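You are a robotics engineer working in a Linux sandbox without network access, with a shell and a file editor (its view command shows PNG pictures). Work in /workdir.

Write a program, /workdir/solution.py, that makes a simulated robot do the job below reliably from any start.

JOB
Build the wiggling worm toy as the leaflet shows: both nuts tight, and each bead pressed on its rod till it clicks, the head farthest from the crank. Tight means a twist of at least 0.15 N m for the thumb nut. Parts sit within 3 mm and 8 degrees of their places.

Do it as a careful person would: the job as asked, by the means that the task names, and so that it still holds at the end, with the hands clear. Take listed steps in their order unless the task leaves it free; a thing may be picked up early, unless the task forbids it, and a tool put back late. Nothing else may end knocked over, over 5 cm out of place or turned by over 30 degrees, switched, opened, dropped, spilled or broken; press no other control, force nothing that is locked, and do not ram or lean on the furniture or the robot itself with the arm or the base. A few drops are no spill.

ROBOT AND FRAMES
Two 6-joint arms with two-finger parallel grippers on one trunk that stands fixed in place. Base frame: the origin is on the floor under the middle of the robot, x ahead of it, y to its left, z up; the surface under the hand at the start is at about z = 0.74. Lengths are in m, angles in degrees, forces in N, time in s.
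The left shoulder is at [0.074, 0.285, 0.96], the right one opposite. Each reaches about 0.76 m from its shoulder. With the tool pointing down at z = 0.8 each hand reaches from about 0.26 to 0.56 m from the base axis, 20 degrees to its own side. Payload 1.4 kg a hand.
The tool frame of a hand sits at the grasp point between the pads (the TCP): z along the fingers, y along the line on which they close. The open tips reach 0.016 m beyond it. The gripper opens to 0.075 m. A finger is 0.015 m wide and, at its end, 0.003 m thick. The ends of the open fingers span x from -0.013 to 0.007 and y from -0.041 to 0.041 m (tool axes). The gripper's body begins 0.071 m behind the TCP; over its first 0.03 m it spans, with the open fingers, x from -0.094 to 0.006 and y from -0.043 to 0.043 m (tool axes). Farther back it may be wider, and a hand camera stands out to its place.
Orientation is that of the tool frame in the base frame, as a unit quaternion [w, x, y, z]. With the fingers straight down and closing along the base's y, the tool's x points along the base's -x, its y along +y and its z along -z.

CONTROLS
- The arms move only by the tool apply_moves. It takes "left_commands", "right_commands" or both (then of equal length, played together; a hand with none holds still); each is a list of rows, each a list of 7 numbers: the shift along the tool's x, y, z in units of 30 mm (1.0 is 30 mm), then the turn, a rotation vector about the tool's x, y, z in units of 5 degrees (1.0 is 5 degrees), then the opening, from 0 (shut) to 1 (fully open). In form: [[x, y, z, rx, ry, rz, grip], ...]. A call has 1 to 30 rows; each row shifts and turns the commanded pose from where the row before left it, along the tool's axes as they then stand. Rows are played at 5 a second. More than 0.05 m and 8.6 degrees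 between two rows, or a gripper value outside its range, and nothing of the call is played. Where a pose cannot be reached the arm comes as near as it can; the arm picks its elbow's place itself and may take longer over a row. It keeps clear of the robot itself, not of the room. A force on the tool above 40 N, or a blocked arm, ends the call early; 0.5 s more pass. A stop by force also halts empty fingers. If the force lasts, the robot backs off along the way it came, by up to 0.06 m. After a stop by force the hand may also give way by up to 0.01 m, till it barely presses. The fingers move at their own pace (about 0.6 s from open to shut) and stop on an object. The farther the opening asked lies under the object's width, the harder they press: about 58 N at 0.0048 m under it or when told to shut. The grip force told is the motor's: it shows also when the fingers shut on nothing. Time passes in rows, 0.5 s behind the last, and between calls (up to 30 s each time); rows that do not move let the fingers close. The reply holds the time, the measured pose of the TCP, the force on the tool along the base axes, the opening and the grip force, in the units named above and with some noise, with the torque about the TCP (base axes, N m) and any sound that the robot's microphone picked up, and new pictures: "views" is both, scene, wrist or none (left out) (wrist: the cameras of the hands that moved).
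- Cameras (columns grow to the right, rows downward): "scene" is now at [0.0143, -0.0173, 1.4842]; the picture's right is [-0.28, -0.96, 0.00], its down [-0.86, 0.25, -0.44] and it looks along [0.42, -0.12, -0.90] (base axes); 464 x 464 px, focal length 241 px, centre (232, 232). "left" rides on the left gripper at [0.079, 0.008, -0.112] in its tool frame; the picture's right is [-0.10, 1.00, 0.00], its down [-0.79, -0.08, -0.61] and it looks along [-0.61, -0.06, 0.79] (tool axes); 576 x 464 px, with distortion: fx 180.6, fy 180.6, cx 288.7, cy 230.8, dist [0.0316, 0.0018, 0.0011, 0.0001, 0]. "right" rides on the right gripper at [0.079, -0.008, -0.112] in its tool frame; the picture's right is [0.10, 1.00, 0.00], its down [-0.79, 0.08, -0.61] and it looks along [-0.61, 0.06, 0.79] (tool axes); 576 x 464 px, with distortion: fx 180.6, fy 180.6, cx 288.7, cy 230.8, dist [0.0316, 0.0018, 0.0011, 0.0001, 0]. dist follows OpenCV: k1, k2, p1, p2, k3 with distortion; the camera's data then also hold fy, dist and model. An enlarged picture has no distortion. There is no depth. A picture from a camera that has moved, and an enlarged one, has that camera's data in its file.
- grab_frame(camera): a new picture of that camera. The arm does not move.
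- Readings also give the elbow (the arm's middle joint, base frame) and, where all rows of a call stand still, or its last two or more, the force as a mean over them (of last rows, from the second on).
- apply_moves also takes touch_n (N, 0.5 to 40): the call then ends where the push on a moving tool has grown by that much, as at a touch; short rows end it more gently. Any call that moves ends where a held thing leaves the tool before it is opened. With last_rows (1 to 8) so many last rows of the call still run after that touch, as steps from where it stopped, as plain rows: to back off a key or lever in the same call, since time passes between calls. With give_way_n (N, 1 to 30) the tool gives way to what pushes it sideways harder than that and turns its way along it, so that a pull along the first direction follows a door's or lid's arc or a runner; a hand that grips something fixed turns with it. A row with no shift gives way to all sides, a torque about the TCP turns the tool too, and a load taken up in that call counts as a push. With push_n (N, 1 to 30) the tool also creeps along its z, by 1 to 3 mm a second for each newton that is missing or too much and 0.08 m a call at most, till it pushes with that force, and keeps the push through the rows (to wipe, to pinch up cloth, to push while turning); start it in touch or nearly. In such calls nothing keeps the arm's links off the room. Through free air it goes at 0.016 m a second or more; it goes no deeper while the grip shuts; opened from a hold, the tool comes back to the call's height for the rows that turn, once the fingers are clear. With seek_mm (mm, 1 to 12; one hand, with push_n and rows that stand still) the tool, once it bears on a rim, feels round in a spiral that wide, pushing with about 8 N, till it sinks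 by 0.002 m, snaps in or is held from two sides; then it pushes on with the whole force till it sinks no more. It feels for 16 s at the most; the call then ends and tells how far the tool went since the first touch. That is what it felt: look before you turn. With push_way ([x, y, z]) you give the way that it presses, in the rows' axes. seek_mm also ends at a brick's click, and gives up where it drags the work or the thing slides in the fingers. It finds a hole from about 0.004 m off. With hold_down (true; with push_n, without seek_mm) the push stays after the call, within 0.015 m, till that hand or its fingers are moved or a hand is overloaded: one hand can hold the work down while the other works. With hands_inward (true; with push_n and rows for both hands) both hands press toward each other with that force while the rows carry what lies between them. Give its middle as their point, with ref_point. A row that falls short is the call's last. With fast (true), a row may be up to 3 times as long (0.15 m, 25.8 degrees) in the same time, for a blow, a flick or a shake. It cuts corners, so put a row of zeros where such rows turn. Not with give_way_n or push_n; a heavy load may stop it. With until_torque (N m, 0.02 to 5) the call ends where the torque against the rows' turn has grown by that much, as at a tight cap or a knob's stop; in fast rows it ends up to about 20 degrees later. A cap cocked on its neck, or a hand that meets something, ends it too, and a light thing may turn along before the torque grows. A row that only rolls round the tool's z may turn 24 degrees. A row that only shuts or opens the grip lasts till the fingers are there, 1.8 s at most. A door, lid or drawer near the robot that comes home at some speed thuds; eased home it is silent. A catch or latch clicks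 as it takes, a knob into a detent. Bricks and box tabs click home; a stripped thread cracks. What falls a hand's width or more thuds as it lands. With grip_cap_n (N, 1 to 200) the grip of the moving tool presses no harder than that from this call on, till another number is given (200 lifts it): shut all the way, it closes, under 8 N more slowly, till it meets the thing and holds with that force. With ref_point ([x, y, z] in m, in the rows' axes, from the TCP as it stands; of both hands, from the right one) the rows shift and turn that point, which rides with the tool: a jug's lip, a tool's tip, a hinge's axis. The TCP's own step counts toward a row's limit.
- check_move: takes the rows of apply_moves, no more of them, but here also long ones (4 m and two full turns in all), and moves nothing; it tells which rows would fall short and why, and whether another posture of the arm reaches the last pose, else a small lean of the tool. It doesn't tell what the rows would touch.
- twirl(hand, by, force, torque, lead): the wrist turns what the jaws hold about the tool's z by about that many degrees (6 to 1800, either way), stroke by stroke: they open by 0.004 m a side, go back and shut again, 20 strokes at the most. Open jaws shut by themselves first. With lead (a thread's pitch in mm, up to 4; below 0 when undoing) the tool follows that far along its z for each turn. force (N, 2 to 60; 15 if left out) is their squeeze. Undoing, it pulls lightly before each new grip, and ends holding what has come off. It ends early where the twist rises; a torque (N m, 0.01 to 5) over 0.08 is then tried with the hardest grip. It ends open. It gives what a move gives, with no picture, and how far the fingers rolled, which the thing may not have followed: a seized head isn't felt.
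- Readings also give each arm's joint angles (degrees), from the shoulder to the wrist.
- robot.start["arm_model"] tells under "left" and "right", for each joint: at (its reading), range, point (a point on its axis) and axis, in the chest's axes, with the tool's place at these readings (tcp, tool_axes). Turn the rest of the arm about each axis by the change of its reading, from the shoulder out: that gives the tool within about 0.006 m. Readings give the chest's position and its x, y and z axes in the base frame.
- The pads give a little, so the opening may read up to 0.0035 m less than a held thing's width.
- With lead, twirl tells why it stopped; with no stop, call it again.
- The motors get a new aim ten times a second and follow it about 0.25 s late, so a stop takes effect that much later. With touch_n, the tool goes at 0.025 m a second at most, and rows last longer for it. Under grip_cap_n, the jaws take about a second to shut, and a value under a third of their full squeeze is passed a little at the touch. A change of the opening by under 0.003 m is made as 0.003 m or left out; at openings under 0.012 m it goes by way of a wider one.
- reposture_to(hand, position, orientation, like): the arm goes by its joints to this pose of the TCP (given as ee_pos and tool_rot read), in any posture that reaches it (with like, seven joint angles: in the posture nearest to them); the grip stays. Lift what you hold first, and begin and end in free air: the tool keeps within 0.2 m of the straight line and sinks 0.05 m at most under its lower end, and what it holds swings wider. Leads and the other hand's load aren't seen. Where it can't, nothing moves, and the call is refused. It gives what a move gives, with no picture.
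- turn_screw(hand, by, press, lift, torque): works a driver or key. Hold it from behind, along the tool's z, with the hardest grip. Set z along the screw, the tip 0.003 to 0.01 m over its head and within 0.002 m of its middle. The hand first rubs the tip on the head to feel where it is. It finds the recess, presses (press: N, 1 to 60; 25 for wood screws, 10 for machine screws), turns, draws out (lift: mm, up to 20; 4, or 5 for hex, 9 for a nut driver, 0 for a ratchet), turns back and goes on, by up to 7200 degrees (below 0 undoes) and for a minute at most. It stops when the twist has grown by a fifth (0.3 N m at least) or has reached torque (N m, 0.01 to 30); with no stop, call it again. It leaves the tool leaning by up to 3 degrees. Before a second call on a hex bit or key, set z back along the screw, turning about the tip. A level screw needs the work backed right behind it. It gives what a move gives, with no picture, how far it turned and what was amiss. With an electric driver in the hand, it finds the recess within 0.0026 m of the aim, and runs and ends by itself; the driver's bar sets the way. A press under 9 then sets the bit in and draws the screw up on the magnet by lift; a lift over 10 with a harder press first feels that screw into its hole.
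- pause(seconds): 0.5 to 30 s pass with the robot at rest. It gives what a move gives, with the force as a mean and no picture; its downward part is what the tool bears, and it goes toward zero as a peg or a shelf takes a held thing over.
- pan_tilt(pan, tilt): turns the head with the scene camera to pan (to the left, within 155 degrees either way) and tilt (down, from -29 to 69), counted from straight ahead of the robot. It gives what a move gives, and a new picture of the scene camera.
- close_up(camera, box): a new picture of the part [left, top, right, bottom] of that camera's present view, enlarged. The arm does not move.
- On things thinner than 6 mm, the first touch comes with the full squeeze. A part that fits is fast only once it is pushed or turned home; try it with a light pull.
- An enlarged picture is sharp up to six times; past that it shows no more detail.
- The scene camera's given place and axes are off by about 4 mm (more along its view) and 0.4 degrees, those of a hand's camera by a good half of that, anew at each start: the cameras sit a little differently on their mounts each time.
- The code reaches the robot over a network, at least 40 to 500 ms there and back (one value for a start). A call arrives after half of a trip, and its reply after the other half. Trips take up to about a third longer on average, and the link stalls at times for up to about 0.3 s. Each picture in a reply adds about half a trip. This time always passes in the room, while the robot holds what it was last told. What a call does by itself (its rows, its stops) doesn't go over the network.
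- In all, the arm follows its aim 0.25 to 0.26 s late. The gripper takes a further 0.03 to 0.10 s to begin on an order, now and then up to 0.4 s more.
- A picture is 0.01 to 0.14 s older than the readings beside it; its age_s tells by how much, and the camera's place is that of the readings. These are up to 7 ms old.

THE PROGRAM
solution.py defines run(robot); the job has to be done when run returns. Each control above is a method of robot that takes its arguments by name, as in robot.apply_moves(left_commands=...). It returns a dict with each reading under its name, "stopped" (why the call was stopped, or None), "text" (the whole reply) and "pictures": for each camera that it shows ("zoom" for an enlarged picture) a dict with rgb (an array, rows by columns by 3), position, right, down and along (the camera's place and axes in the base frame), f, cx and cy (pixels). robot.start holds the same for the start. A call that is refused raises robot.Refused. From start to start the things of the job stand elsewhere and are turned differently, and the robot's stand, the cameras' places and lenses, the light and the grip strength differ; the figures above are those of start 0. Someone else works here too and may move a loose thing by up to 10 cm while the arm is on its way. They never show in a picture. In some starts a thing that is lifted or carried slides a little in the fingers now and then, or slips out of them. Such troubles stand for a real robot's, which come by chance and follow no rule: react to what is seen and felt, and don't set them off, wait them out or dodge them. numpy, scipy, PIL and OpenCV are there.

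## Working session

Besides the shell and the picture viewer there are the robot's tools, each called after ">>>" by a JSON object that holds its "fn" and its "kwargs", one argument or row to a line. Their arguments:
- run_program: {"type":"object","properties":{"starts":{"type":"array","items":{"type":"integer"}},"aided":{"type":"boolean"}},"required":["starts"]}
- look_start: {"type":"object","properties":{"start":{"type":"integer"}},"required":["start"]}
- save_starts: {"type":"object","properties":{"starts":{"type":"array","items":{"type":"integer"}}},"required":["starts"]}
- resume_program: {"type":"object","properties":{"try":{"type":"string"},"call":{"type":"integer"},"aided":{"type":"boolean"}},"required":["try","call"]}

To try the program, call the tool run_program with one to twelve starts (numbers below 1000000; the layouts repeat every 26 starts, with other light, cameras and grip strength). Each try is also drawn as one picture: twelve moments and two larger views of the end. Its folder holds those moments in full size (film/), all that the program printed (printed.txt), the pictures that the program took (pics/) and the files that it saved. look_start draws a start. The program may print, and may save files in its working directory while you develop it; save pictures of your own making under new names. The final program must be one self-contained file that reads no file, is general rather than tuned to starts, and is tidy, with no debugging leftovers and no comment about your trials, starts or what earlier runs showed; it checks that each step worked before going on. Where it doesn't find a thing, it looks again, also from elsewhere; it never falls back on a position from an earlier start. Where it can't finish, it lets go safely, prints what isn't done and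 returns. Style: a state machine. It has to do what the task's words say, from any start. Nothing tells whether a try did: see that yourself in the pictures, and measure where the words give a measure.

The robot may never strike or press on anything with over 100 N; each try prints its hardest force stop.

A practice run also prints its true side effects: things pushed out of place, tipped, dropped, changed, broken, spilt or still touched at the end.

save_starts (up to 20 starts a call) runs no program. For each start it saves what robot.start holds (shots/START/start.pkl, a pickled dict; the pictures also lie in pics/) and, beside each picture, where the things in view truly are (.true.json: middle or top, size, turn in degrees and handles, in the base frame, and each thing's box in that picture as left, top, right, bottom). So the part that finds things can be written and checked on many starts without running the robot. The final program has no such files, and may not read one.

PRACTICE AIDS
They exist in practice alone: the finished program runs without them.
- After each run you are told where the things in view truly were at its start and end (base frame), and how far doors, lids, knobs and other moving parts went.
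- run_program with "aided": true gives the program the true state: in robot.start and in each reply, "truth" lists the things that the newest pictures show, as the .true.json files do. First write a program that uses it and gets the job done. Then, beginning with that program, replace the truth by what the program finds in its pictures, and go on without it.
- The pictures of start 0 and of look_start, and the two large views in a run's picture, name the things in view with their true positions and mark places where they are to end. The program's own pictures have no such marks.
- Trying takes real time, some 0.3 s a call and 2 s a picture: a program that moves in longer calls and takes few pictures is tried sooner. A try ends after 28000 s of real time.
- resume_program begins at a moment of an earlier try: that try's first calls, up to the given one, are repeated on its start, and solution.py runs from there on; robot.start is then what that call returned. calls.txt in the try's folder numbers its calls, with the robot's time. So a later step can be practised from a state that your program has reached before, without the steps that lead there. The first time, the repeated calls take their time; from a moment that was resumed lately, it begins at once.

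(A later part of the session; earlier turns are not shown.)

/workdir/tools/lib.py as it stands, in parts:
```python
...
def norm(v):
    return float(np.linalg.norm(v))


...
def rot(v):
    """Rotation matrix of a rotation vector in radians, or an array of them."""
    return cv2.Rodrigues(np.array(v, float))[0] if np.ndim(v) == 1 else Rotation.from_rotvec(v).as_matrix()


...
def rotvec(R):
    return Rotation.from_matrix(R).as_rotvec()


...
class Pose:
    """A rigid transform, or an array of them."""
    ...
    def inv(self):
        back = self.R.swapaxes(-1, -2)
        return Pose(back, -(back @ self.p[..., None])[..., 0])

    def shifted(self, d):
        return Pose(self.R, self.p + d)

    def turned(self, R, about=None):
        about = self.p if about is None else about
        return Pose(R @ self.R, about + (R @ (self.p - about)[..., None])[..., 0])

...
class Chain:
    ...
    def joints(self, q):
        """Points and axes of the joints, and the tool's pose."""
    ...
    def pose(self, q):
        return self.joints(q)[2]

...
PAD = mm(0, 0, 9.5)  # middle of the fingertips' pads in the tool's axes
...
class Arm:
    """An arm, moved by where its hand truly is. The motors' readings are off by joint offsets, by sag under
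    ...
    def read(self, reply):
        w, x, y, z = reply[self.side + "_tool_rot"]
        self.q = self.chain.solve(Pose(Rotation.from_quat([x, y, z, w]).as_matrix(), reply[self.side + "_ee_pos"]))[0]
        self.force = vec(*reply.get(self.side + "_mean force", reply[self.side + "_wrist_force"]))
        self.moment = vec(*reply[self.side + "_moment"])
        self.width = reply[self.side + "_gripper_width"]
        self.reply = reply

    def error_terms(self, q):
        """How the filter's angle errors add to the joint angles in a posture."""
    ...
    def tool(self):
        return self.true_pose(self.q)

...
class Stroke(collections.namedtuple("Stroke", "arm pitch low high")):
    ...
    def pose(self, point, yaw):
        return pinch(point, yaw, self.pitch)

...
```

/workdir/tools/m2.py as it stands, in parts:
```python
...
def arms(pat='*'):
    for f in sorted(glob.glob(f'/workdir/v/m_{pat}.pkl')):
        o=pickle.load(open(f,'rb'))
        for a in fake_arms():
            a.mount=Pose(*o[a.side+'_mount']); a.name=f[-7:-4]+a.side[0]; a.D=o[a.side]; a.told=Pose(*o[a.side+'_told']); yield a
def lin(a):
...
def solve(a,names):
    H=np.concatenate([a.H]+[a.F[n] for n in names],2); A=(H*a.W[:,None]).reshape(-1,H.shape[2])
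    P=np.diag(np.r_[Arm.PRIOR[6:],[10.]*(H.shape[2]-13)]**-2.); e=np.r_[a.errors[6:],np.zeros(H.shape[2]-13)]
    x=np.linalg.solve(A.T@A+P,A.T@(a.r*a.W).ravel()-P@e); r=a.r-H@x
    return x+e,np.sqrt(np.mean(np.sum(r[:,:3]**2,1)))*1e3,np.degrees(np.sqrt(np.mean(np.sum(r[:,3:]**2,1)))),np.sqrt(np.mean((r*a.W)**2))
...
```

```bash
cd /workdir/tools; cat > m4.py <<'E'
from m2 import *
for a in arms():
    for d in a.D:
        d['T']=Pose(d['R'],d['p'])@a.mount.inv(); d['qt'],d['spare']=a.chain.solve(d['T'])
    a.all=a.D; a.D=[d for d in a.D if d['spare']>.03]; lin(a)
    x=solve(a,['bty','btx'])[0]; a.errors[6:]=x[:13]; s=x[10:13]
    def model(q): 
        T=a.chain.pose(q+a.error_terms(q)@a.errors[:-3]); return T.turned(rot(np.radians([x[14],x[13],0])),a.chain.base).shifted(x[10:13])
    out=[];last=None
    for d in sorted(a.all,key=lambda d:d['spare']):
        r=d['T'].p-model(d['q']).p
        if norm(r)>.0045 or (abs(s[0])>.011 and d['spare']<.02):
            key=(round(d['spare']*500),round(r[0]*400))
            if key!=last: out.append(f"{d['n']}{d['state'][:3]} sp{d['spare']*1e3:.0f} q{d['q'][:4].round().astype(int)} r{(r*1e3).round().astype(int)}".replace('  ',' '))
            last=key
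    if out: print(a.name,(s*1e3).round(),'; '.join(out[:12]))
E
python3 m4.py | cut -c1-620
```

```text
192l [14. -0. -3.] 20CAL sp2 q[37 59 34 64] r[-6 -2 -1]; 1240FAC sp4 q[29 53 37 71] r[-4 0 -1]; 1231FAC sp4 q[29 53 38 73] r[-3 1 -2]; 1497STR sp9 q[47 54 42 38] r[0 2 0]; 1500STR sp15 q[47 56 47 32] r[-2 -1 0]; 614INS sp16 q[42 51 48 43] r[-1 0 0]; 581INS sp19 q[45 50 51 36] r[0 1 0]
192r [-19.   1.   2.] 42APP sp18 q[ 7 69 33 70] r[ 6 6 -6]; 48TAK sp23 q[ 6 70 37 65] r[ 5 5 -5]; 39CAL sp29 q[10 55 43 78] r[ 3 3 -3]
194r [10.  7. -2.] 44TAK sp-3 q[15 73 25 63] r[-5 0 -3]
195l [-12.   0.   4.] 1431STR sp89 q[13 33 79 52] r[ 0 -3 -4]
196r [ 5.  1. -1.] 114INS sp85 q[45 36 79 41] r[ 1 -4 -2]
201r [ 2. -1.  1.] 1418STR sp29 q[38 46 55 45] r[ 0 -2 5]; 785INS sp66 q[33 41 70 35] r[ 1 -1 -5]; 1185TAK sp378 q[ 0 15 165 -45] r[ 9 -5 11]
202l [12. -3. -1.] 35APP sp16 q[30 59 51 59] r[ 0 2 -1]; 850PRE sp18 q[49 45 50 77] r[0 1 0]
203r [-7. -2. -1.] 1256FAC sp57 q[36 41 66 35] r[ 0 -2 5]
209l [20.  6. -5.] 1545STR sp11 q[45 53 38 48] r[-17 -6 -1]; 20CAL sp12 q[38 55 40 59] r[-19 -9 -1]; 150SCR sp15 q[35 51 48 63] r[-7 -5 0]; 1272PRE sp20 q[26 45 50 66] r[-9 -4 -1]; 1261PRE sp23 q[27 44 53 65] r[-7 -3 -1]; 1528STR sp28 q[33 42 56 51] r[-4 -2 -1]; 172SCR sp37 q[27 48 62 50] r[-8 -4 0]; 187SCR sp40 q[26 47 65 49] r[-6 -4 -1]; 202SCR sp42 q[26 46 66 49] r[-6 -4 0]; 217SCR sp47 q[25 45 68 48] r[-5 -3 0]; 232SCR sp49 q[25 44 70 48] r[-5 -3 -1]
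209r [-13.   5.   0.] 1282FAC sp17 q[29 58 32 69] r[ 1 -3 -1]; 1081PRE sp19 q[38 54 38 79] r[-1 0 -1]
210l [15.  0. -1.] 20CAL sp-0 q[31 58 36 66] r[-4 -2 -1]; 92REL sp15 q[38 54 49 55] r[-2 -1 0]; 1531STR sp15 q[48 50 48 40] r[1 1 0]; 79INS sp16 q[39 52 50 56] r[-1 -1 0]
210r [-2. -1.  0.] 1433FAC sp61 q[41 36 71 39] r[0 0 5]; 1424FAC sp64 q[42 36 72 38] r[-1 0 5]
212l [5. 2. 0.] 1435STR sp56 q[22 33 71 57] r[ 1 -4 -4]; 1482STR sp71 q[22 34 77 51] r[ 0 -3 -3]; 1511STR sp71 q[22 34 77 51] r[ 0 -3 -3]
214l [19.  1.  1.] 20CAL sp-1 q[37 57 36 62] r[-8 -2 -2]; 133SCR sp9 q[36 51 48 64] r[0 1 0]; 656INS sp16 q[42 48 51 41] r[1 2 0]
216l [-5.  0. -0.] 1526STR sp135 q[30 20 99 52] r[-1 -4 -5]
216r [18. -2. -3.] 1096INS sp-1 q[49 63 23 81] r[-16  8 -3]; 1083INS sp-1 q[49 63 23 81] r[-20  4 -9]; 1071INS sp-1 q[48 62 22 80] r[-15  7 -2]; 980INS sp-1 q[47 64 23 81] r[-19  8 -2]; 1036INS sp-1 q[47 61 22 81] r[-16  8 -3]; 973INS sp-1 q[47 63 21 81] r[-19  9 -2]; 1050INS sp-1 q[48 60 21 81] r[-15  7 -2]; 1142INS sp-1 q[50 63 25 81] r[-11  5 -2]; 1059INS sp-1 q[48 62 24 81] r[-15  6 -2]; 1121INS sp-1 q[48 63 25 81] r[-14  6 -2]; 1040INS sp-1 q[47 62 21 81] r[-16  8 -2]; 1117INS sp-1 q[48 63 25 81] r[-15  6 -2]
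217r [ 6. -1. -1.] 1138PRE sp4 q[37 62 23 77] r[-5 -4 -3]; 99INS sp5 q[20 68 24 74] r[-6 -5 -3]; 96INS sp5 q[20 65 25 73] r[-6 -4 -3]; 111REL sp6 q[20 65 30 69] r[-4 -4 -2]; 55TAK sp11 q[12 72 37 44] r[-4 -2 -1]
224l [12. -0. -0.] 43TAK sp16 q[30 60 50 59] r[-1 -1 -1]; 35APP sp16 q[30 60 50 59] r[ 0 1 -1]; 872PRE sp17 q[49 46 48 77] r[0 0 0]
225r [-1. -0. -0.] 1506STR sp27 q[40 47 52 47] r[ 1 -1 5]; 1428STR sp48 q[39 48 58 40] r[ 0 -2 -4]
226r [ 5.  2. -0.] 825INS sp41 q[37 49 59 29] r[ 1 0 -7]
```

```bash
cd /workdir/runs; for d in *; do n=$(ls $d/pics 2>/dev/null | wc -l); [ $n -gt 100 ] && echo -n "$d:$n "; done; echo; cd ../tools; cat > m5.py <<'E'
from m2 import *
for a in arms():
    if a.name!='209l': continue
    for d in a.D:
        d['T']=Pose(d['R'],d['p'])@a.mount.inv(); d['qt'],d['spare']=a.chain.solve(d['T'])
    a.all=a.D; a.D=[d for d in a.D if d['spare']>.075]; lin(a)
    x=solve(a,['bty'])[0]; a.errors[6:]=x[:13]; s=x[10:13]; print(x, s*1e3)
    def model(q): 
        T=a.chain.pose(q+a.error_terms(q)@a.errors[:-3]); return T.turned(rot(np.radians([0,x[13],0])),a.chain.base).shifted(x[10:13])
    for d in a.all:
        r=d['T'].p-model(d['q']).p; R=a.chain.pose(d['q'])
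        if d['spare']<.075: print(d['n'],d['state'][:3],round(d['spare']*1e3),d['q'].round(),(r*1e3).round(),np.degrees(rotvec(d['T'].R@model(d['q']).R.T)).round(1),round(norm(R.p-a.chain.base),3))
E
python3 m5.py
```

```text
037_start130:370 037_start131:1372 037_start132:1320 037_start134:1432 037_start136:1520 037_start138:1250 037_start142:1196 037_start143:1320 037_start146:1188 037_start147:1566 037_start151:1510 037_start155:1498 039_start156:1338 039_start157:1364 039_start158:1326 039_start160:1322 039_start161:1172 039_start162:1362 039_start164:1196 039_start165:1580 039_start172:1576 039_start173:1276 039_start174:1206 039_start181:1464 040_start185:1280 040_start189:1276 040_start192:1298 040_start193:1304 040_start194:1312 040_start195:1360 040_start196:1112 040_start197:1282 040_start201:1366 040_start202:1266 040_start203:1404 040_start204:1278 041_start208:526 041_start209:1326 041_start210:1374 041_start212:1460 041_start214:1328 041_start216:1622 041_start217:1404 041_start224:1218 041_start225:1356 041_start226:1332 041_start231:1184 041_start232:1256 042_start209:176 
[-0.57  1.44 -1.67  5.88 -1.26  0.98 -0.04  0.24  0.71  1.72  0.02  0.01 -0.   -0.68] [18.34  6.14 -3.99]
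16 CAL 42 [33. 35. 65. 67. 98. 32.] [-0.  1. -1.] [0.2 0.2 0.1] 0.44
18 CAL 73 [ 51.  37.  77.  29. 107.  25.] [ 1.  2. -2.] [ 0.  -0.   0.1] 0.542
20 CAL 12 [ 38.  55.  40.  59.  74. -41.] [-21. -10.  -3.] [ 0.3  0.6 -1.4] 0.561
150 SCR 15 [ 35.  51.  48.  63. 116.  62.] [-8. -4. -1.] [ 0.6  0.8 -0.4] 0.535
157 SCR 37 [ 27.  48.  62.  49.  66. -61.] [-10.  -5.  -1.] [ 0.1  0.3 -0.6] 0.54
172 SCR 37 [ 27.  48.  62.  50.  66. -61.] [-9. -5. -1.] [ 0.2  0.3 -0.5] 0.537
187 SCR 40 [ 26.  47.  65.  49.  66. -61.] [-8. -4. -1.] [ 0.2  0.3 -0.5] 0.531
202 SCR 42 [ 26.  46.  66.  49.  65. -62.] [-8. -5. -1.] [ 0.1  0.3 -0.5] 0.528
217 SCR 47 [ 25.  45.  68.  48.  65. -63.] [-7. -4. -1.] [ 0.2  0.3 -0.4] 0.523
232 SCR 49 [ 25.  44.  70.  48.  65. -63.] [-6. -3. -1.] [ 0.2  0.3 -0.4] 0.517
239 SCR 53 [ 24.  43.  72.  47.  64. -64.] [-5. -3. -1.] [ 0.1  0.2 -0.3] 0.512
250 TIG 64 [ 33.  41.  75.  45. 116.  59.] [-0.  4.  0.] [-0.5 -0.1  0.1] 0.508
255 TIG 66 [ 34.  41.  75.  44. 115.  59.] [-0.  3.  0.] [-0.4 -0.2  0.1] 0.508
320 TIG 56 [ 24.  42.  74.  47.  65. -66.] [-3. -1. -1.] [ 0.1  0.2 -0.2] 0.508
324 TIG 69 [ 33.  40.  77.  43. 116.  59.] [-0.  3.  1.] [-0.5 -0.1  0.1] 0.503
331 TIG 67 [ 34.  40.  76.  44. 115.  60.] [-1.  2.  0.] [-0.5 -0.1 -0.1] 0.505
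605 INS 27 [46. 46. 55. 34. 89. -4.] [ 1.  1. -2.] [ 0.1 -0.   0.2] 0.601
608 INS 30 [46. 46. 57. 32. 89. -3.] [ 1.  1. -2.] [ 0.1 -0.   0.1] 0.601
614 INS 35 [46. 45. 60. 29. 89. -3.] [-1. -0. -2.] [ 0.1 -0.  -0.1] 0.6
617 INS 35 [46. 45. 60. 29. 89. -3.] [-1. -0. -2.] [ 0.1 -0.  -0.1] 0.599
620 INS 34 [46. 46. 59. 30. 89. -3.] [-0.  0. -2.] [ 0.1  0.  -0. ] 0.6
624 INS 31 [46. 44. 58. 32. 90. -3.] [-1. -1. -2.] [ 0.1  0.  -0.1] 0.598
627 INS 32 [46. 45. 59. 31. 89. -3.] [-1. -1. -1.] [ 0.1 -0.1 -0.1] 0.6
633 INS 36 [46. 45. 61. 28. 88. -3.] [-1. -0. -2.] [ 0.1  0.  -0.1] 0.601
637 INS 45 [46. 46. 66. 23. 88. -3.] [-0.  0. -1.] [ 0.  0. -0.] 0.602
642 REL 36 [46. 45. 61. 29. 88. -3.] [-0. -0. -2.] [ 0.1  0.  -0.1] 0.6
659 INS 36 [43. 42. 61. 35. 88. -6.] [ 1.  1. -1.] [ 0.1 -0.1  0.2] 0.578
662 INS 41 [44. 43. 64. 32. 88. -5.] [ 1.  1. -1.] [ 0.2 -0.   0.2] 0.579
666 INS 43 [44. 42. 65. 31. 88. -5.] [ 0.  0. -1.] [ 0.1 -0.  -0. ] 0.579
671 INS 52 [44. 44. 70. 24. 88. -5.] [ 0.  0. -1.] [ 0.1  0.  -0. ] 0.583
676 REL 44 [44. 43. 66. 30. 88. -5.] [ 0.  0. -2.] [0.1 0.  0. ] 0.58
692 INS 46 [43. 39. 67. 34. 96.  6.] [ 1.  1. -1.] [ 0.  -0.   0.1] 0.562
695 INS 47 [43. 39. 67. 34. 96.  7.] [ 1.  1. -1.] [ 0.1 -0.   0.1] 0.56
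704 INS 59 [43. 42. 73. 26. 96.  6.] [ 1.  1. -1.] [ 0.2 -0.   0. ] 0.566
709 REL 47 [43. 42. 67. 33. 96.  7.] [ 0.  0. -2.] [0.2 0.  0. ] 0.565
725 INS 29 [40. 43. 57. 47. 94.  4.] [-1. -0. -2.] [ 0.2  0.1 -0.1] 0.547
728 INS 37 [39. 41. 62. 42. 93.  4.] [-1. -1. -2.] [ 0.2  0.1 -0.2] 0.546
734 INS 37 [39. 42. 62. 42. 93.  4.] [-1. -1. -2.] [ 0.1  0.1 -0.1] 0.548
737 INS 37 [40. 42. 62. 42. 93.  4.] [-1. -0. -2.] [ 0.1  0.1 -0.1] 0.548
744 INS 47 [40. 43. 68. 35. 93.  4.] [-1. -1. -2.] [ 0.1  0.1 -0.1] 0.551
749 REL 34 [40. 43. 60. 43. 93.  4.] [-1. -0. -2.] [ 0.1  0.1 -0.1] 0.548
767 INS 48 [37. 36. 68. 41. 93.  1.] [ 1.  1. -1.] [ 0.1 -0.   0.1] 0.528
770 INS 49 [37. 37. 69. 40. 92.  1.] [-0. -1. -1.] [ 0.2  0.  -0.1] 0.529
777 INS 60 [37. 38. 74. 34. 92.  2.] [-0. -1. -0.] [ 0.1 -0.  -0.1] 0.533
782 REL 50 [37. 38. 69. 39. 92.  2.] [-1. -1. -2.] [ 0.1  0.  -0.1] 0.531
800 INS 63 [34. 32. 76. 38. 91. -2.] [ 1.  1. -1.] [ 0.1 -0.   0.1] 0.512
803 INS 62 [34. 34. 75. 38. 90. -1.] [ 0. -0. -1.] [ 0.2 -0.1 -0. ] 0.515
808 INS 65 [33. 33. 76. 36. 91. -2.] [-0. -1. -1.] [ 0.2 -0.   0. ] 0.515
813 INS 73 [34. 34. 80. 31. 90. -2.] [ 0. -0. -0.] [0.1 0.1 0. ] 0.517
818 REL 62 [33. 33. 75. 38. 91. -2.] [ 0. -0. -1.] [0.1 0.  0.1] 0.514
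1261 PRE 23 [27. 44. 53. 65. 87. 70.] [-9. -3. -2.] [ 0.2  0.3 -0.5] 0.516
1272 PRE 20 [26. 45. 50. 66. 87. 70.] [-11.  -4.  -2.] [ 0.2  0.5 -0.6] 0.52
1274 PRE 20 [26. 45. 50. 66. 87. 70.] [-11.  -4.  -2.] [ 0.2  0.5 -0.6] 0.52
1528 STR 28 [ 33.  42.  56.  51.  74. -35.] [-6. -2. -2.] [ 0.3  0.1 -0.2] 0.539
1531 STR 40 [ 33.  42.  65.  44.  74. -35.] [-1.  0. -2.] [0.2 0.1 0.1] 0.538
1538 STR 52 [ 33.  38.  71.  39.  74. -35.] [-2. -1. -2.] [ 0.3  0.  -0.1] 0.532
1545 STR 11 [ 45.  53.  38.  48.  81. -25.] [-17.  -7.  -2.] [ 0.2  0.3 -0.9] 0.604
1548 STR 20 [ 44.  53.  49.  38.  82. -26.] [-10.  -5.  -2.] [ 0.2  0.2 -0.6] 0.609
1555 STR 35 [ 46.  47.  60.  30.  84. -26.] [-1. -0. -2.] [-0.   0.1 -0.1] 0.603
```

```bash
cd /workdir/tools; R=$(cd ../runs; ls -d 037_* 039_*); time (echo $R | xargs -n1 -P2 python3 m1.py 2>&1 | tr '\n' ';'); python3 m4.py | grep -E "^1[3-7]|^181" | cut -c1-520
```

```text
037_start130 30 17;037_start131 89 182;037_start132 90 190;037_start134 202 101;037_start136 77 248;037_start138 137 107;037_start142 103 158;037_start143 167 87;037_start146 149 101;037_start147 104 234;037_start151 102 207;037_start155 129 187;039_start156 99 182;039_start157 60 234;039_start158 111 180;039_start161 92 146;039_start160 178 104;039_start164 134 107;039_start162 78 195;039_start165 107 214;039_start172 230 122;039_start173 80 189;039_start174 107 146;039_start181 154 150;131l [23.  4. -6.] 279TIG sp3 q[31 58 44 61] r[-16 -14 -2]; 317SCR sp11 q[33 53 46 61] r[-12 -7  0]; 1517STR sp11 q[41 55 43 30] r[-15 -7  0]; 1500STR sp11 q[40 53 43 37] r[-15 -7  0]; 173SCR sp11 q[35 52 45 66] r[-12 -7 -1]; 849INS sp13 q[37 50 46 45] r[-13 -8 -1]; 1449STR sp14 q[35 48 47 50] r[-11 -5  0]; 262SCR sp15 q[27 55 49 59] r[-15 -8  0]; 1510STR sp16 q[40 54 48 32] r[-11 -5  0];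 1466STR sp17 q[35 48 50 43] r[-9 -4 0]; 352SCR sp17 q[33 50 52 59] r[-7 -5 1]; 240SCR sp18 q[27 54 51 58] r[-13 -6  0]
136l [17. -1. -1.] 20CAL sp-1 q[37 59 32 65] r[-10 -3 -2]; 1532STR sp4 q[42 57 41 32] r[-1 1 0]; 1515STR sp6 q[42 55 43 37] r[0 1 0]; 1502STR sp7 q[37 54 44 40] r[-2 1 -1]; 1496STR sp7 q[35 55 45 44] r[-2 1 0]; 137SCR sp9 q[36 51 48 64] r[1 0 0]; 1518STR sp10 q[41 56 47 32] r[-1 0 0]; 1491STR sp13 q[35 53 50 41] r[-2 0 -1]; 1481STR sp15 q[32 50 52 44] r[-1 -1 0]; 1474STR sp19 q[33 47 53 45] r[ 0 2 -1]
138r [17. -1. -4.] 1097PRE sp14 q[51 48 47 74] r[0 0 0]; 1055PRE sp16 q[56 48 47 68] r[0 0 0]; 1045PRE sp17 q[56 47 49 67] r[0 0 0]
143l [-14. -11.   3.] 39TAK sp16 q[11 73 33 62] r[ 1 1 -2]; 45TAK sp16 q[11 72 34 61] r[ 2 1 -3]; 35APP sp17 q[11 69 34 64] r[ 1 2 -2]
146l [12.  1. -0.] 35APP sp16 q[30 60 49 60] r[0 1 0]; 44TAK sp18 q[30 60 51 58] r[ 0 1 -1]
147r [-4. -2.  0.] 1572STR sp24 q[36 48 49 49] r[ 1 -1 6]; 1437STR sp60 q[37 45 63 37] r[ 0 -2 -5]
155r [11. -9. -2.] 1410FAC sp9 q[43 53 38 72] r[ 1 -1 0]; 834PRE sp11 q[55 53 36 79] r[0 0 0]; 1097PRE sp17 q[53 51 42 77] r[0 0 0]; 1085PRE sp19 q[53 50 44 75] r[ 0 -1 0]; 42APP sp19 q[32 61 49 56] r[ 0 -1 0]; 1420FAC sp66 q[50 34 74 35] r[ 1 -1 5]
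156l [24.  2. -1.] 858PRE sp17 q[56 46 50 76] r[-1 0 0]; 67TAK sp18 q[42 57 55 47] r[-1 2 -1]; 846PRE sp20 q[57 45 52 75] r[ 0 0 -1]
157l [21.  2. -5.] 261TIG sp8 q[31 56 48 59] r[-12 -11 -1]; 255TIG sp9 q[31 55 49 59] r[-10 -9 -1]; 1200PRE sp9 q[27 52 37 71] r[-20 -10 -1]; 1184PRE sp11 q[29 51 40 70] r[-18 -8 -1]; 155SCR sp11 q[35 53 43 67] r[-13 -7 -1]; 244SCR sp17 q[26 55 49 59] r[-15 -7 -1]; 222SCR sp20 q[27 53 52 58] r[-13 -6 -1]; 712INS sp21 q[38 46 52 48] r[-6 -3 -1]; 177SCR sp21 q[28 53 52 57] r[-12 -5 -1]; 192SCR sp21 q[28 53 52 57] r[-12 -5  0]; 293TIG sp30 q[28 46 60 47] r[-5 -4 -1]; 251SCR sp38 q[28 47 65 41] r[-5 -4 0]
157r [-14.  -0.   0.] 1035PRE sp20 q[36 55 35 80] r[-2 2 0]
158l [ 8.  2. -2.] 20CAL sp6 q[31 59 33 67] r[-6 -2 -1]
160r [-15.   1.   2.] 846PRE sp18 q[42 57 34 74] r[-1 0 0]; 1054PRE sp20 q[41 56 36 73] r[-1 0 -1]
161l [13.  1. -0.] 20CAL sp7 q[32 54 45 61] r[-1 -2 -1]; 834PRE sp15 q[49 50 47 69] r[-1 0 -1]; 103INS sp18 q[39 53 51 54] r[-1 -1 0]; 850PRE sp19 q[49 49 50 66] r[-1 0 0]
161r [24. -4. -3.] 60TAK sp3 q[23 68 35 61] r[-18  3 -3]; 52APP sp5 q[24 66 39 61] r[-15  0 -2]; 56TAK sp7 q[23 68 41 55] r[-16  2 -2]; 1188FAC sp8 q[39 50 41 69] r[-10  0 -1]; 771PRE sp11 q[35 49 45 73] r[-8 0 -1]; 1163PRE sp11 q[49 49 44 69] r[-3 -1 -1]; 1142INS sp12 q[41 47 46 63] r[-5 -1 -1]; 994PRE sp12 q[45 48 46 74] r[-3 0 -1]; 1158REL sp13 q[42 46 47 60] r[-4 -1 -1]; 506APP sp16 q[54 57 49 41] r[ 0 -1 0]; 1199FAC sp16 q[39 46 50 58] r[-5 1 -1]; 1146INS sp18 q[41 46 52 57] r[-2 -1 -1]
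162l [17. -0. -2.] 20CAL sp1 q[37 60 33 64] r[-10 -2 -2]; 1277FAC sp4 q[29 52 40 72] r[-5 0 -2]; 142SCR sp9 q[36 52 47 65] r[0 0 0]; 1223INS sp12 q[32 46 48 61] r[-2 -1 -1]; 1244PRE sp13 q[41 48 47 70] r[-1 1 -1]; 1287FAC sp17 q[29 45 52 60] r[-1 -1 0]; 666INS sp18 q[42 48 51 42] r[0 1 0]; 669INS sp19 q[42 49 52 42] r[0 1 0]
165r [14. -1.  1.] 128REL sp-2 q[20 65 29 71] r[-5 -4 -3]; 74TAK sp3 q[12 68 40 47] r[-1 -2 -1]; 69TAK sp3 q[12 71 39 43] r[-3 0 -1]; 123INS sp4 q[20 63 42 61] r[-1 -1 -1]; 1351PRE sp5 q[37 55 39 69] r[-2 -1 -1]; 62SEA sp6 q[16 54 43 46] r[-1 -1 0]; 944PRE sp8 q[40 53 41 63] r[-1 -1 -1]; 65APP sp9 q[13 65 45 42] r[-2 2 0]; 1453PRE sp9 q[32 51 44 70] r[-2 1 -1]; 1527EXA sp10 q[-23 64 47 64] r[ 0 2 -1]; 1365PRE sp11 q[37 52 44 64] r[-1 0 -1]; 1418INS sp12 q[23 48 47 63] r[ 0 -1 -1]
172l [12.  1. -1.] 1126PRE sp15 q[52 48 45 78] r[ 0 1 -1]; 45TAK sp15 q[30 61 48 61] r[-1 -1 -1]; 35APP sp17 q[30 60 50 59] r[0 2 0]; 1114PRE sp18 q[52 48 47 77] r[ 0 1 -1]
real	2m38.212s
user	4m21.589s
sys	0m26.269s
```

```bash
cd /workdir/tools; cat > m5.py <<'E'
from m2 import *
for a in arms():
    if a.name not in('209l','131l','157l','161r','216r','156l','214l','136l','192r'): continue
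    for d in a.D:
        d['T']=Pose(d['R'],d['p'])@a.mount.inv(); d['qt'],d['spare']=a.chain.solve(d['T'])
    a.all=a.D; a.D=[d for d in a.D if d['q'][2]>74 or d['q'][3]<38]; lin(a)
    x=solve(a,['bty'])[0]; a.errors[6:]=x[:13]; s=x[10:13]; print(a.name,x[:10].round(1),x[13].round(1), (s*1e3).round())
    def model(q): 
        T=a.chain.pose(q+a.error_terms(q)@a.errors[:-3]); return T.turned(rot(np.radians([0,x[13],0])),a.chain.base).shifted(x[10:13])
    seen=[]
    for d in sorted(a.all,key=lambda d:d['q'][2]):
        r=d['T'].p-model(d['q']).p; R=a.chain.pose(d['q'])
        if d['q'][2]<70 and d['state']!='TIGHTEN' and all(norm(d['q'][:5]-q[:5])>14 for q in seen) and len(seen)<(9 if a.name in'209l 131l 157l 161r' else 4):
            seen.append(d['q']); print('  ',d['q'].round().astype(int),(r*1e3).round().astype(int),(d['qt']-d['q']).round().astype(int),round(np.degrees(norm(rotvec(d['T'].R@R.R.T))),1), round(norm(d['T'].p-R.p)*1e3))
E
python3 m5.py | tr -s ' '
```

```text
131l [ 0.2 2.1 -1.9 5.6 -1.1 2.1 -0. 0.1 1.2 -2.2] -1.3 [22. 12. -5.]
 [ 41 55 43 30 81 -19] [-10 -7 0] [-1 4 -6 9 -2 0] 7.2 30
 [ 37 49 44 64 89 -98] [-10 -6 -1] [-1 4 -7 9 -1 0] 7.0 25
 [ 35 52 45 66 110 61] [-12 -6 -1] [-1 5 -7 8 -1 0] 6.3 20
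 [37 50 46 45 89 -4] [-10 -7 -1] [-1 4 -6 8 -2 0] 6.8 26
 [ 27 55 49 59 72 -62] [-14 -6 0] [-1 4 -7 9 -1 0] 7.2 22
 [ 35 48 50 43 76 -34] [-6 -3 0] [-1 4 -7 9 -2 0] 7.1 26
 [38 47 56 31 90 -2] [2 1 0] [-2 5 -6 8 -2 0] 6.7 31
 [ 35 49 59 28 73 -33] [-3 -3 0] [-2 5 -7 9 -2 0] 7.1 27
 [33 36 63 68 98 32] [-1 1 0] [-3 5 -7 8 -1 -1] 6.2 20
136l [ 0.3 0.3 0.5 3.1 -0.9 -0.4 0.1 0. 0.7 2.4] -1.2 [17. -1. -1.]
 [ 37 59 32 65 74 -39] [-10 -3 -2] [ 0 10 -19 13 0 -1] 4.8 14
 [ 42 57 41 32 79 -27] [-1 1 0] [ -1 7 -12 10 -1 -2] 4.7 19
 [ 35 53 42 49 76 -31] [-3 0 -1] [ 0 7 -12 10 0 -1] 4.5 14
 [ 36 51 48 64 116 64] [1 0 0] [ 0 8 -13 10 0 -1] 4.8 8
156l [ 0.4 0.7 0.9 4.4 -0.8 -0.4 0.1 0.1 0.4 1.5] -1.4 [24. 2. -1.]
 [ 56 46 50 76 93 -33] [-1 0 0] [-2 5 -7 8 0 -3] 6.4 22
 [ 71 63 50 28 79 -15] [-1 0 0] [-2 4 -4 8 -1 -3] 7.1 40
 [ 58 44 53 50 80 -18] [1 1 0] [-2 5 -6 8 -1 -3] 6.6 30
 [ 42 57 55 47 74 -45] [-1 2 0] [ -2 6 -10 11 0 -3] 6.3 24
157l [-0.4 1. -1. 5.8 -1.7 1.2 0. 0.3 0.4 1.7] -1.2 [20. 2. -4.]
 [27 52 37 71 91 87] [-21 -10 -2] [ 1 2 -2 7 -1 1] 6.7 26
 [ 35 53 43 67 111 62] [-14 -6 -1] [ 0 4 -5 8 -1 0] 6.4 21
 [ 26 55 49 59 72 -63] [-16 -8 -1] [ 0 4 -5 9 -1 0] 7.3 24
 [38 46 52 48 96 8] [-6 -3 -1] [-1 4 -6 8 -2 0] 6.8 23
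 [43 46 59 35 91 -1] [ 0 1 -1] [-2 4 -6 8 -2 0] 6.9 28
 [33 36 65 67 98 32] [0 1 0] [-2 4 -6 8 -1 0] 6.3 17
 [ 28 47 65 41 84 -17] [-6 -4 -1] [-1 5 -7 9 -1 0] 7.0 19
 [45 42 66 24 92 1] [0 0 1] [-2 4 -5 8 -2 0] 6.9 30
161r [-0.1 0.1 0. 5. 0.5 2.8 0. 0.1 0.4 1.2] -0.8 [23. -4. -3.]
 [ 23 68 35 61 69 -67] [-18 3 -3] [-1 5 -9 10 1 2] 7.8 26
 [ 39 50 41 69 65 -61] [-10 0 -1] [-1 5 -7 9 1 1] 7.8 26
 [34 50 42 75 86 62] [-9 0 -1] [-1 5 -8 9 1 1] 6.9 20
 [ 49 49 44 69 93 -74] [-3 -1 -1] [-2 4 -6 8 1 1] 6.5 29
 [ 41 47 46 63 78 -33] [-5 -1 -1] [-2 5 -8 9 1 1] 7.3 26
 [54 57 49 41 94 6] [ 0 -1 0] [-2 4 -6 8 0 1] 6.7 32
 [ 33 42 56 75 93 -30] [-1 0 -1] [-2 5 -8 8 1 1] 6.3 19
 [ 42 45 57 52 77 -32] [-1 -1 0] [-2 5 -7 9 1 1] 7.1 27
 [ -7 57 59 40 77 -38] [-8 0 -1] [ 0 6 -10 10 1 3] 7.3 15
192r [-0. 0.1 0.5 -4.4 0.5 -1.3 0.1 0. 0.4 1.5] -1.0 [-18. 1. 2.]
 [ 7 69 33 70 62 -81] [ 5 6 -6] [ 1 -5 11 -10 1 -1] 4.7 8
 [ 38 52 41 75 91 -81] [-1 -1 -1] [ 2 -6 10 -8 2 0] 4.2 11
 [ 10 55 43 78 66 -67] [ 3 3 -3] [ 1 -5 10 -9 1 -1] 4.8 5
 [ 29 48 49 63 65 -41] [ 0 -1 0] [ 1 -6 10 -8 2 0] 4.9 7
209l [-0.4 1.4 -1.6 5.9 -1.3 1.2 -0. 0.3 0.5 1.5] -0.9 [19. 8. -3.]
 [ 45 53 38 48 81 -25] [-17 -7 0] [-1 2 -1 7 -1 0] 7.2 31
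 [ 38 55 40 59 74 -41] [-20 -10 -1] [ 0 2 -2 7 -1 0] 7.3 29
 [ 35 51 48 63 116 62] [-8 -4 0] [-1 4 -7 9 -1 0] 6.9 22
 [ 44 53 49 38 82 -26] [-10 -5 0] [-1 3 -3 8 -2 0] 7.2 30
 [26 45 50 66 87 70] [-11 -4 -1] [-1 3 -4 8 -1 0] 6.8 21
 [ 33 42 56 51 74 -35] [-5 -2 0] [-2 4 -5 8 -1 0] 7.0 25
 [40 43 57 47 94 4] [-1 0 -1] [-2 4 -5 8 -2 -1] 6.8 29
 [46 44 58 32 90 -3] [ 0 -1 0] [-2 3 -4 8 -2 -1] 7.0 33
 [ 26 47 65 49 66 -61] [-8 -4 0] [-1 4 -5 9 -1 0] 7.0 22
214l [ 0.1 1. 0. 3. -0.8 -0.3 0. 0.1 0.5 1.4] -1.3 [19. 1. 1.]
 [ 37 57 36 62 74 -39] [-8 -3 -1] [ 0 12 -23 15 0 -1] 4.5 11
 [ 36 51 48 64 116 64] [0 0 0] [ -1 7 -13 10 -1 -2] 4.5 11
 [42 48 51 41 87 -3] [1 2 0] [-1 5 -9 8 -1 -2] 4.3 18
 [ 27 50 58 54 66 -59] [-1 -1 -1] [ -1 6 -10 9 0 -1] 4.0 9
216r [ 0.2 0.7 -0.2 4.9 0.4 5.5 0. 0.1 0.5 1.5] -1.2 [18. -2. -3.]
 [ 48 68 14 84 79 -44] [-5 -3 -3] [-1 1 0 4 1 4] 7.9 25
 [ 49 59 26 80 82 -44] [-12 3 -1] [ 0 7 -13 11 1 5] 8.2 23
 [ 56 51 41 71 94 -70] [-1 0 -1] [-1 4 -6 7 1 4] 7.4 25
 [ 47 49 44 63 74 -44] [ 0 -1 0] [-1 5 -8 9 1 4] 8.8 23
```

```bash
cd /workdir/tools; cat > m6.py <<'E'
from m2 import *
import sys
class F(Arm):
    # states: play6, local shift3 | offsets6, sag4, shift3, tilt2, hand shift3
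    def setup(s,tilt=1,prior=1,loc=.0005,adapt=1,mem=1,hand=0.001,play=1,fade=.7,rad=25,far=40,gate=.002):
        s.o=dict(adapt=adapt,mem=mem,fade=fade,rad=rad,far=far,gate=gate)
        s.P0=np.r_[Arm.PLAY*play,[loc]*3,[.8,.8,.8,3,2,3] if prior else [3]*6,[.06,.1,.3,.9] if prior else [.2,.2,1,1],.012 if prior else .008,.006,.003,np.array([.2,.4])*tilt,[hand]*3]
        s.errors=np.zeros(27); s.errors[23]=-1.05*tilt
        if prior: s.errors[10]=.5; s.errors[15:19]=.03,.04,.45,1.2
        s.doubt=np.diag(s.P0**2); s.marks=[]; s.fixed_at=np.zeros(6)
    def local(s,q):
        if not s.o['mem'] or not s.marks: return s.errors[:9]
        w=np.array([(s.o['far']/(norm(q-m[0])+1e-3))**4 for m in s.marks]); return w@np.array([m[1] for m in s.marks])/(w.sum()+1)
    def model(s,q,e):
        terms=s.error_terms(q); pts,axes,tool=s.chain.joints(q+terms@np.r_[e[:6],e[9:19]])
        T=(tool@Pose(None,e[24:27])).turned(rot(np.radians([e[22],e[23],0])),s.chain.base).shifted(e[6:9]+e[19:22])
        cam=tool@s.mount.p; J=np.radians(np.vstack([np.cross(axes,cam-pts).T,axes.T]))@terms
        tl=np.radians(np.vstack([np.cross(np.eye(2,3),cam-s.chain.base).T,np.eye(3,2)]))
        return T,np.c_[J[:,:6],np.eye(6,3),J[:,6:],np.eye(6,3),tl,np.eye(6,3)@tool.R]
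    def step(s,d):
        q=d['q']; pose=Pose(d['R'],d['p']); pad=pose@s.mount.inv()@PAD
        e=s.errors.copy(); e[:9]=s.local(q); pre=pad-s.model(q,e)[0]@PAD; dq=norm(q-s.fixed_at)
        fade=np.r_[[s.o['fade']*np.exp(-dq/20)]*6,[np.exp(-dq/20)]*3,np.ones(18)]
        s.errors=s.errors*fade; s.fixed_at=q
        if s.o['mem']: s.errors[6:9]=e[6:9]
        s.doubt=s.doubt*np.outer(fade,fade)+np.diag((1-fade**2)*s.P0**2)
        noise,before=1.5*np.linalg.inv(d['info'])+np.diag([0.00008**2]*3+[0.0003**2]*3),s.errors
        for it in range(3):
            T,H=s.model(q,s.errors); g=T@s.mount; inn=np.r_[pose.p-g.p,rotvec(pose.R@g.R.T)]
            if it==0 and s.o['adapt']:
                S=np.trace((H@s.doubt@H.T+noise)[:3,:3]); m=inn[:3]@inn[:3]
                s.doubt[6:9,6:9]+=np.outer(inn[:3],inn[:3])*max(1-s.o['adapt']*S/m,0)
            gain=s.doubt@H.T@np.linalg.inv(H@s.doubt@H.T+noise); s.errors=before+gain@(inn+H@(s.errors-before))
        s.doubt=s.doubt-gain@H@s.doubt
        s.marks=[m for m in s.marks if norm(m[0]-q)>s.o['rad']]+[(q,s.errors[:9].copy())]
        return dq,pre,pad-s.model(q,s.errors)[0]@PAD
A=list(arms()); BAD='131l 157l 161r 209l 216r'.split()
A=[a for i,a in enumerate(A) if a.name in BAD or i%3==0]
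def ev(**k):
    rows=[]
    for a in A:
        a.__class__=F; a.setup(**k)
        for i,d in enumerate(a.D):
            dq,pre,post=a.step(d); sd=np.sqrt(np.trace(np.linalg.inv(d['info'])[:3,:3]))
            if i>2 and sd<.001 and d['state'] not in('TIGHTEN','STRAIGHTEN','FACE'): rows.append((a.name in BAD,dq,norm(pre[:2]),norm(post[:2]),i,abs(pre[2])))
    r=np.array(rows); f=lambda m,c:f'{np.sqrt(np.mean(r[m,c]**2))*1e3:.2f}'
    print(k,*[f"\n   {'bad ' if b else 'good'} pre <8: {f((r[:,0]==b)&(r[:,1]<8),2)} <30: {f((r[:,0]==b)&(r[:,1]>8)&(r[:,1]<30),2)} >30: {f((r[:,0]==b)&(r[:,1]>30),2)} z {f((r[:,0]==b)&(r[:,1]>30),5)} early {f((r[:,0]==b)&(r[:,1]>30)&(r[:,4]<20),2)} post {f(r[:,0]==b,3)}" for b in (0,1)],flush=True)
if __name__=='__main__':
    ev(tilt=0,prior=0,loc=0,adapt=0,mem=0,hand=0)
    ev(prior=0,loc=0,adapt=0,mem=0,hand=0)
    ev(loc=0,adapt=0,mem=0,hand=0)
    ev(loc=0,adapt=0,mem=0)
    ev(adapt=0,mem=0)
    ev(adapt=2,mem=0)
    ev(adapt=2)
    ev(adapt=2,hand=0)
    ev(adapt=4,hand=0,loc=0)
E
time python3 m6.py
```

```text
{'tilt': 0, 'prior': 0, 'loc': 0, 'adapt': 0, 'mem': 0, 'hand': 0} 
   good pre <8: 0.91 <30: 1.14 >30: 2.29 z 1.59 early 2.27 post 0.21 
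   bad  pre <8: 2.55 <30: 4.16 >30: 6.03 z 2.39 early 7.01 post 0.55
{'prior': 0, 'loc': 0, 'adapt': 0, 'mem': 0, 'hand': 0} 
   good pre <8: 0.90 <30: 1.13 >30: 1.70 z 0.66 early 1.66 post 0.19 
   bad  pre <8: 2.56 <30: 4.14 >30: 5.69 z 1.52 early 6.95 post 0.54
{'loc': 0, 'adapt': 0, 'mem': 0, 'hand': 0} 
   good pre <8: 0.90 <30: 1.12 >30: 1.70 z 0.63 early 1.72 post 0.19 
   bad  pre <8: 2.56 <30: 4.13 >30: 5.63 z 1.33 early 6.89 post 0.54
{'loc': 0, 'adapt': 0, 'mem': 0} 
   good pre <8: 0.89 <30: 1.10 >30: 1.57 z 0.54 early 1.60 post 0.15 
   bad  pre <8: 2.55 <30: 4.10 >30: 5.85 z 1.25 early 7.16 post 0.48
{'adapt': 0, 'mem': 0} 
   good pre <8: 0.89 <30: 1.09 >30: 1.47 z 0.49 early 1.59 post 0.11 
   bad  pre <8: 2.52 <30: 4.10 >30: 5.48 z 0.96 early 7.11 post 0.25
{'adapt': 2, 'mem': 0} 
   good pre <8: 0.89 <30: 1.08 >30: 1.47 z 0.50 early 1.61 post 0.10 
   bad  pre <8: 2.56 <30: 4.23 >30: 5.49 z 0.88 early 7.52 post 0.13
{'adapt': 2} 
   good pre <8: 0.88 <30: 1.03 >30: 1.28 z 0.48 early 1.40 post 0.10 
   bad  pre <8: 2.56 <30: 4.20 >30: 4.61 z 0.65 early 6.94 post 0.13
{'adapt': 2, 'hand': 0} 
   good pre <8: 0.88 <30: 1.02 >30: 1.29 z 0.50 early 1.38 post 0.10 
   bad  pre <8: 2.56 <30: 4.20 >30: 4.60 z 0.64 early 6.99 post 0.13
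{'adapt': 4, 'hand': 0, 'loc': 0} 
   good pre <8: 0.90 <30: 1.04 >30: 1.34 z 0.53 early 1.43 post 0.19 
   bad  pre <8: 2.56 <30: 4.20 >30: 4.59 z 0.68 early 6.99 post 0.22
real	1m23.021s
user	1m22.794s
sys	0m0.057s
```

```bash
cd /workdir/tools; python3 - <<'E'
s=open('m6.py').read()
s=s.replace("gate=.002):","gate=.002,space=0,only=0,tx=.2):").replace("far=far,gate=gate)","far=far,gate=gate,space=space,only=only)").replace("np.array([.2,.4])*tilt","np.array([tx,.4])*tilt")
s=s.replace("""        w=np.array([(s.o['far']/(norm(q-m[0])+1e-3))**4 for m in s.marks]); return w@np.array([m[1] for m in s.marks])/(w.sum()+1)
""","""        k=s.key(q); w=np.array([(s.o['far']/(norm(k-m[0])+1e-3))**4 for m in s.marks]); x=w@np.array([m[1] for m in s.marks])/(w.sum()+1)
        return np.r_[s.errors[:6],x[6:]] if s.o['only'] else x
    def key(s,q):
        if not s.o['space']: return q
        T=s.chain.pose(q); return np.r_[T.p*s.o['space'],T.R.ravel()*40]
""").replace("if norm(m[0]-q)>s.o['rad']]+[(q,","if norm(m[0]-s.key(q))>s.o['rad']]+[(s.key(q),")
s=s[:s.index("if __name__")]+"""if __name__=='__main__':
    B=dict(adapt=2,hand=0,prior=0,tx=0)
    for k in eval(sys.argv[1]): ev(**{**B,**k})
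"""
s=s.replace("norm(m[0]-s.key(q))>","norm(m[0]-kq)>").replace("        s.marks=[m for","        kq=s.key(q); s.marks=[m for")
open('m6.py','w').write(s)
E
python3 m6.py '[{},dict(only=1),dict(only=1,loc=.001),dict(only=1,space=300,loc=.001),dict(tx=.2,only=1,space=300,loc=.001)]' > /tmp/a.txt & python3 m6.py '[dict(only=1,space=500,loc=.001),dict(only=1,space=500,loc=.001,far=25),dict(only=1,space=500,loc=.001,far=70),dict(only=1,space=500,loc=.001,rad=15),dict(only=1,space=500,loc=.002,adapt=0)]' > /tmp/b.txt; wait; cat /tmp/a.txt /tmp/b.txt | sed "s/'adapt': 2, 'hand': 0, 'prior': 0, //"
```

```text
{'tx': 0} 
   good pre <8: 0.88 <30: 1.03 >30: 1.31 z 0.54 early 1.42 post 0.10 
   bad  pre <8: 2.56 <30: 4.21 >30: 4.57 z 0.70 early 6.98 post 0.13
{'tx': 0, 'only': 1} 
   good pre <8: 0.88 <30: 1.07 >30: 1.45 z 0.60 early 1.52 post 0.10 
   bad  pre <8: 2.56 <30: 4.21 >30: 4.44 z 0.78 early 6.50 post 0.13
{'tx': 0, 'only': 1, 'loc': 0.001} 
   good pre <8: 0.89 <30: 1.05 >30: 1.41 z 0.62 early 1.43 post 0.08 
   bad  pre <8: 2.56 <30: 4.21 >30: 4.47 z 0.77 early 6.53 post 0.10
{'tx': 0, 'only': 1, 'space': 300, 'loc': 0.001} 
   good pre <8: 0.89 <30: 1.07 >30: 1.36 z 0.62 early 1.46 post 0.08 
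   bad  pre <8: 2.55 <30: 4.28 >30: 4.90 z 0.78 early 6.86 post 0.10
{'tx': 0.2, 'only': 1, 'space': 300, 'loc': 0.001} 
   good pre <8: 0.89 <30: 1.07 >30: 1.34 z 0.57 early 1.45 post 0.08 
   bad  pre <8: 2.55 <30: 4.29 >30: 4.92 z 0.81 early 6.87 post 0.10
{'tx': 0, 'only': 1, 'space': 500, 'loc': 0.001} 
   good pre <8: 0.88 <30: 1.05 >30: 1.34 z 0.60 early 1.45 post 0.08 
   bad  pre <8: 2.55 <30: 4.39 >30: 4.67 z 0.76 early 6.49 post 0.10
{'tx': 0, 'only': 1, 'space': 500, 'loc': 0.001, 'far': 25} 
   good pre <8: 0.88 <30: 1.03 >30: 1.36 z 0.61 early 1.46 post 0.08 
   bad  pre <8: 2.55 <30: 4.63 >30: 4.82 z 0.80 early 6.56 post 0.10
{'tx': 0, 'only': 1, 'space': 500, 'loc': 0.001, 'far': 70} 
   good pre <8: 0.89 <30: 1.06 >30: 1.33 z 0.59 early 1.45 post 0.08 
   bad  pre <8: 2.56 <30: 4.34 >30: 4.71 z 0.77 early 6.92 post 0.10
{'tx': 0, 'only': 1, 'space': 500, 'loc': 0.001, 'rad': 15} 
   good pre <8: 0.88 <30: 1.02 >30: 1.34 z 0.60 early 1.44 post 0.08 
   bad  pre <8: 2.42 <30: 4.52 >30: 4.61 z 0.82 early 6.41 post 0.10
{'adapt': 0, 'hand': 0, 'prior': 0, 'tx': 0, 'only': 1, 'space': 500, 'loc': 0.002} 
   good pre <8: 0.89 <30: 1.04 >30: 1.37 z 0.64 early 1.43 post 0.07 
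   bad  pre <8: 2.54 <30: 4.34 >30: 4.61 z 0.87 early 6.43 post 0.08
```

```bash
cd /workdir/runs; for d in 037_* 039_* 040_* 041_*; do grep -h "out of reach" $d/log.txt | sed 's/hand out of reach, approached as far as the arm can://; s/(1 is at the shoulder)//g; s/   TEXT//' | cut -c1-170 | head -3 | sed "s/^/${d:9} /"; done
```

```text
216 [982 1432]  right  row 4 (row 4: joint 4 at its end ; short by 0.007 m and 0.0 degrees)
216 [994 1444]  right  row 2 (row 2: joint 4 at its end ; short by 0.006 m and 0.0 degrees)
216 [1007 1455]  right  row 3 (row 3: joint 4 at its end ; short by 0.007 m and 0.0 degrees)
```

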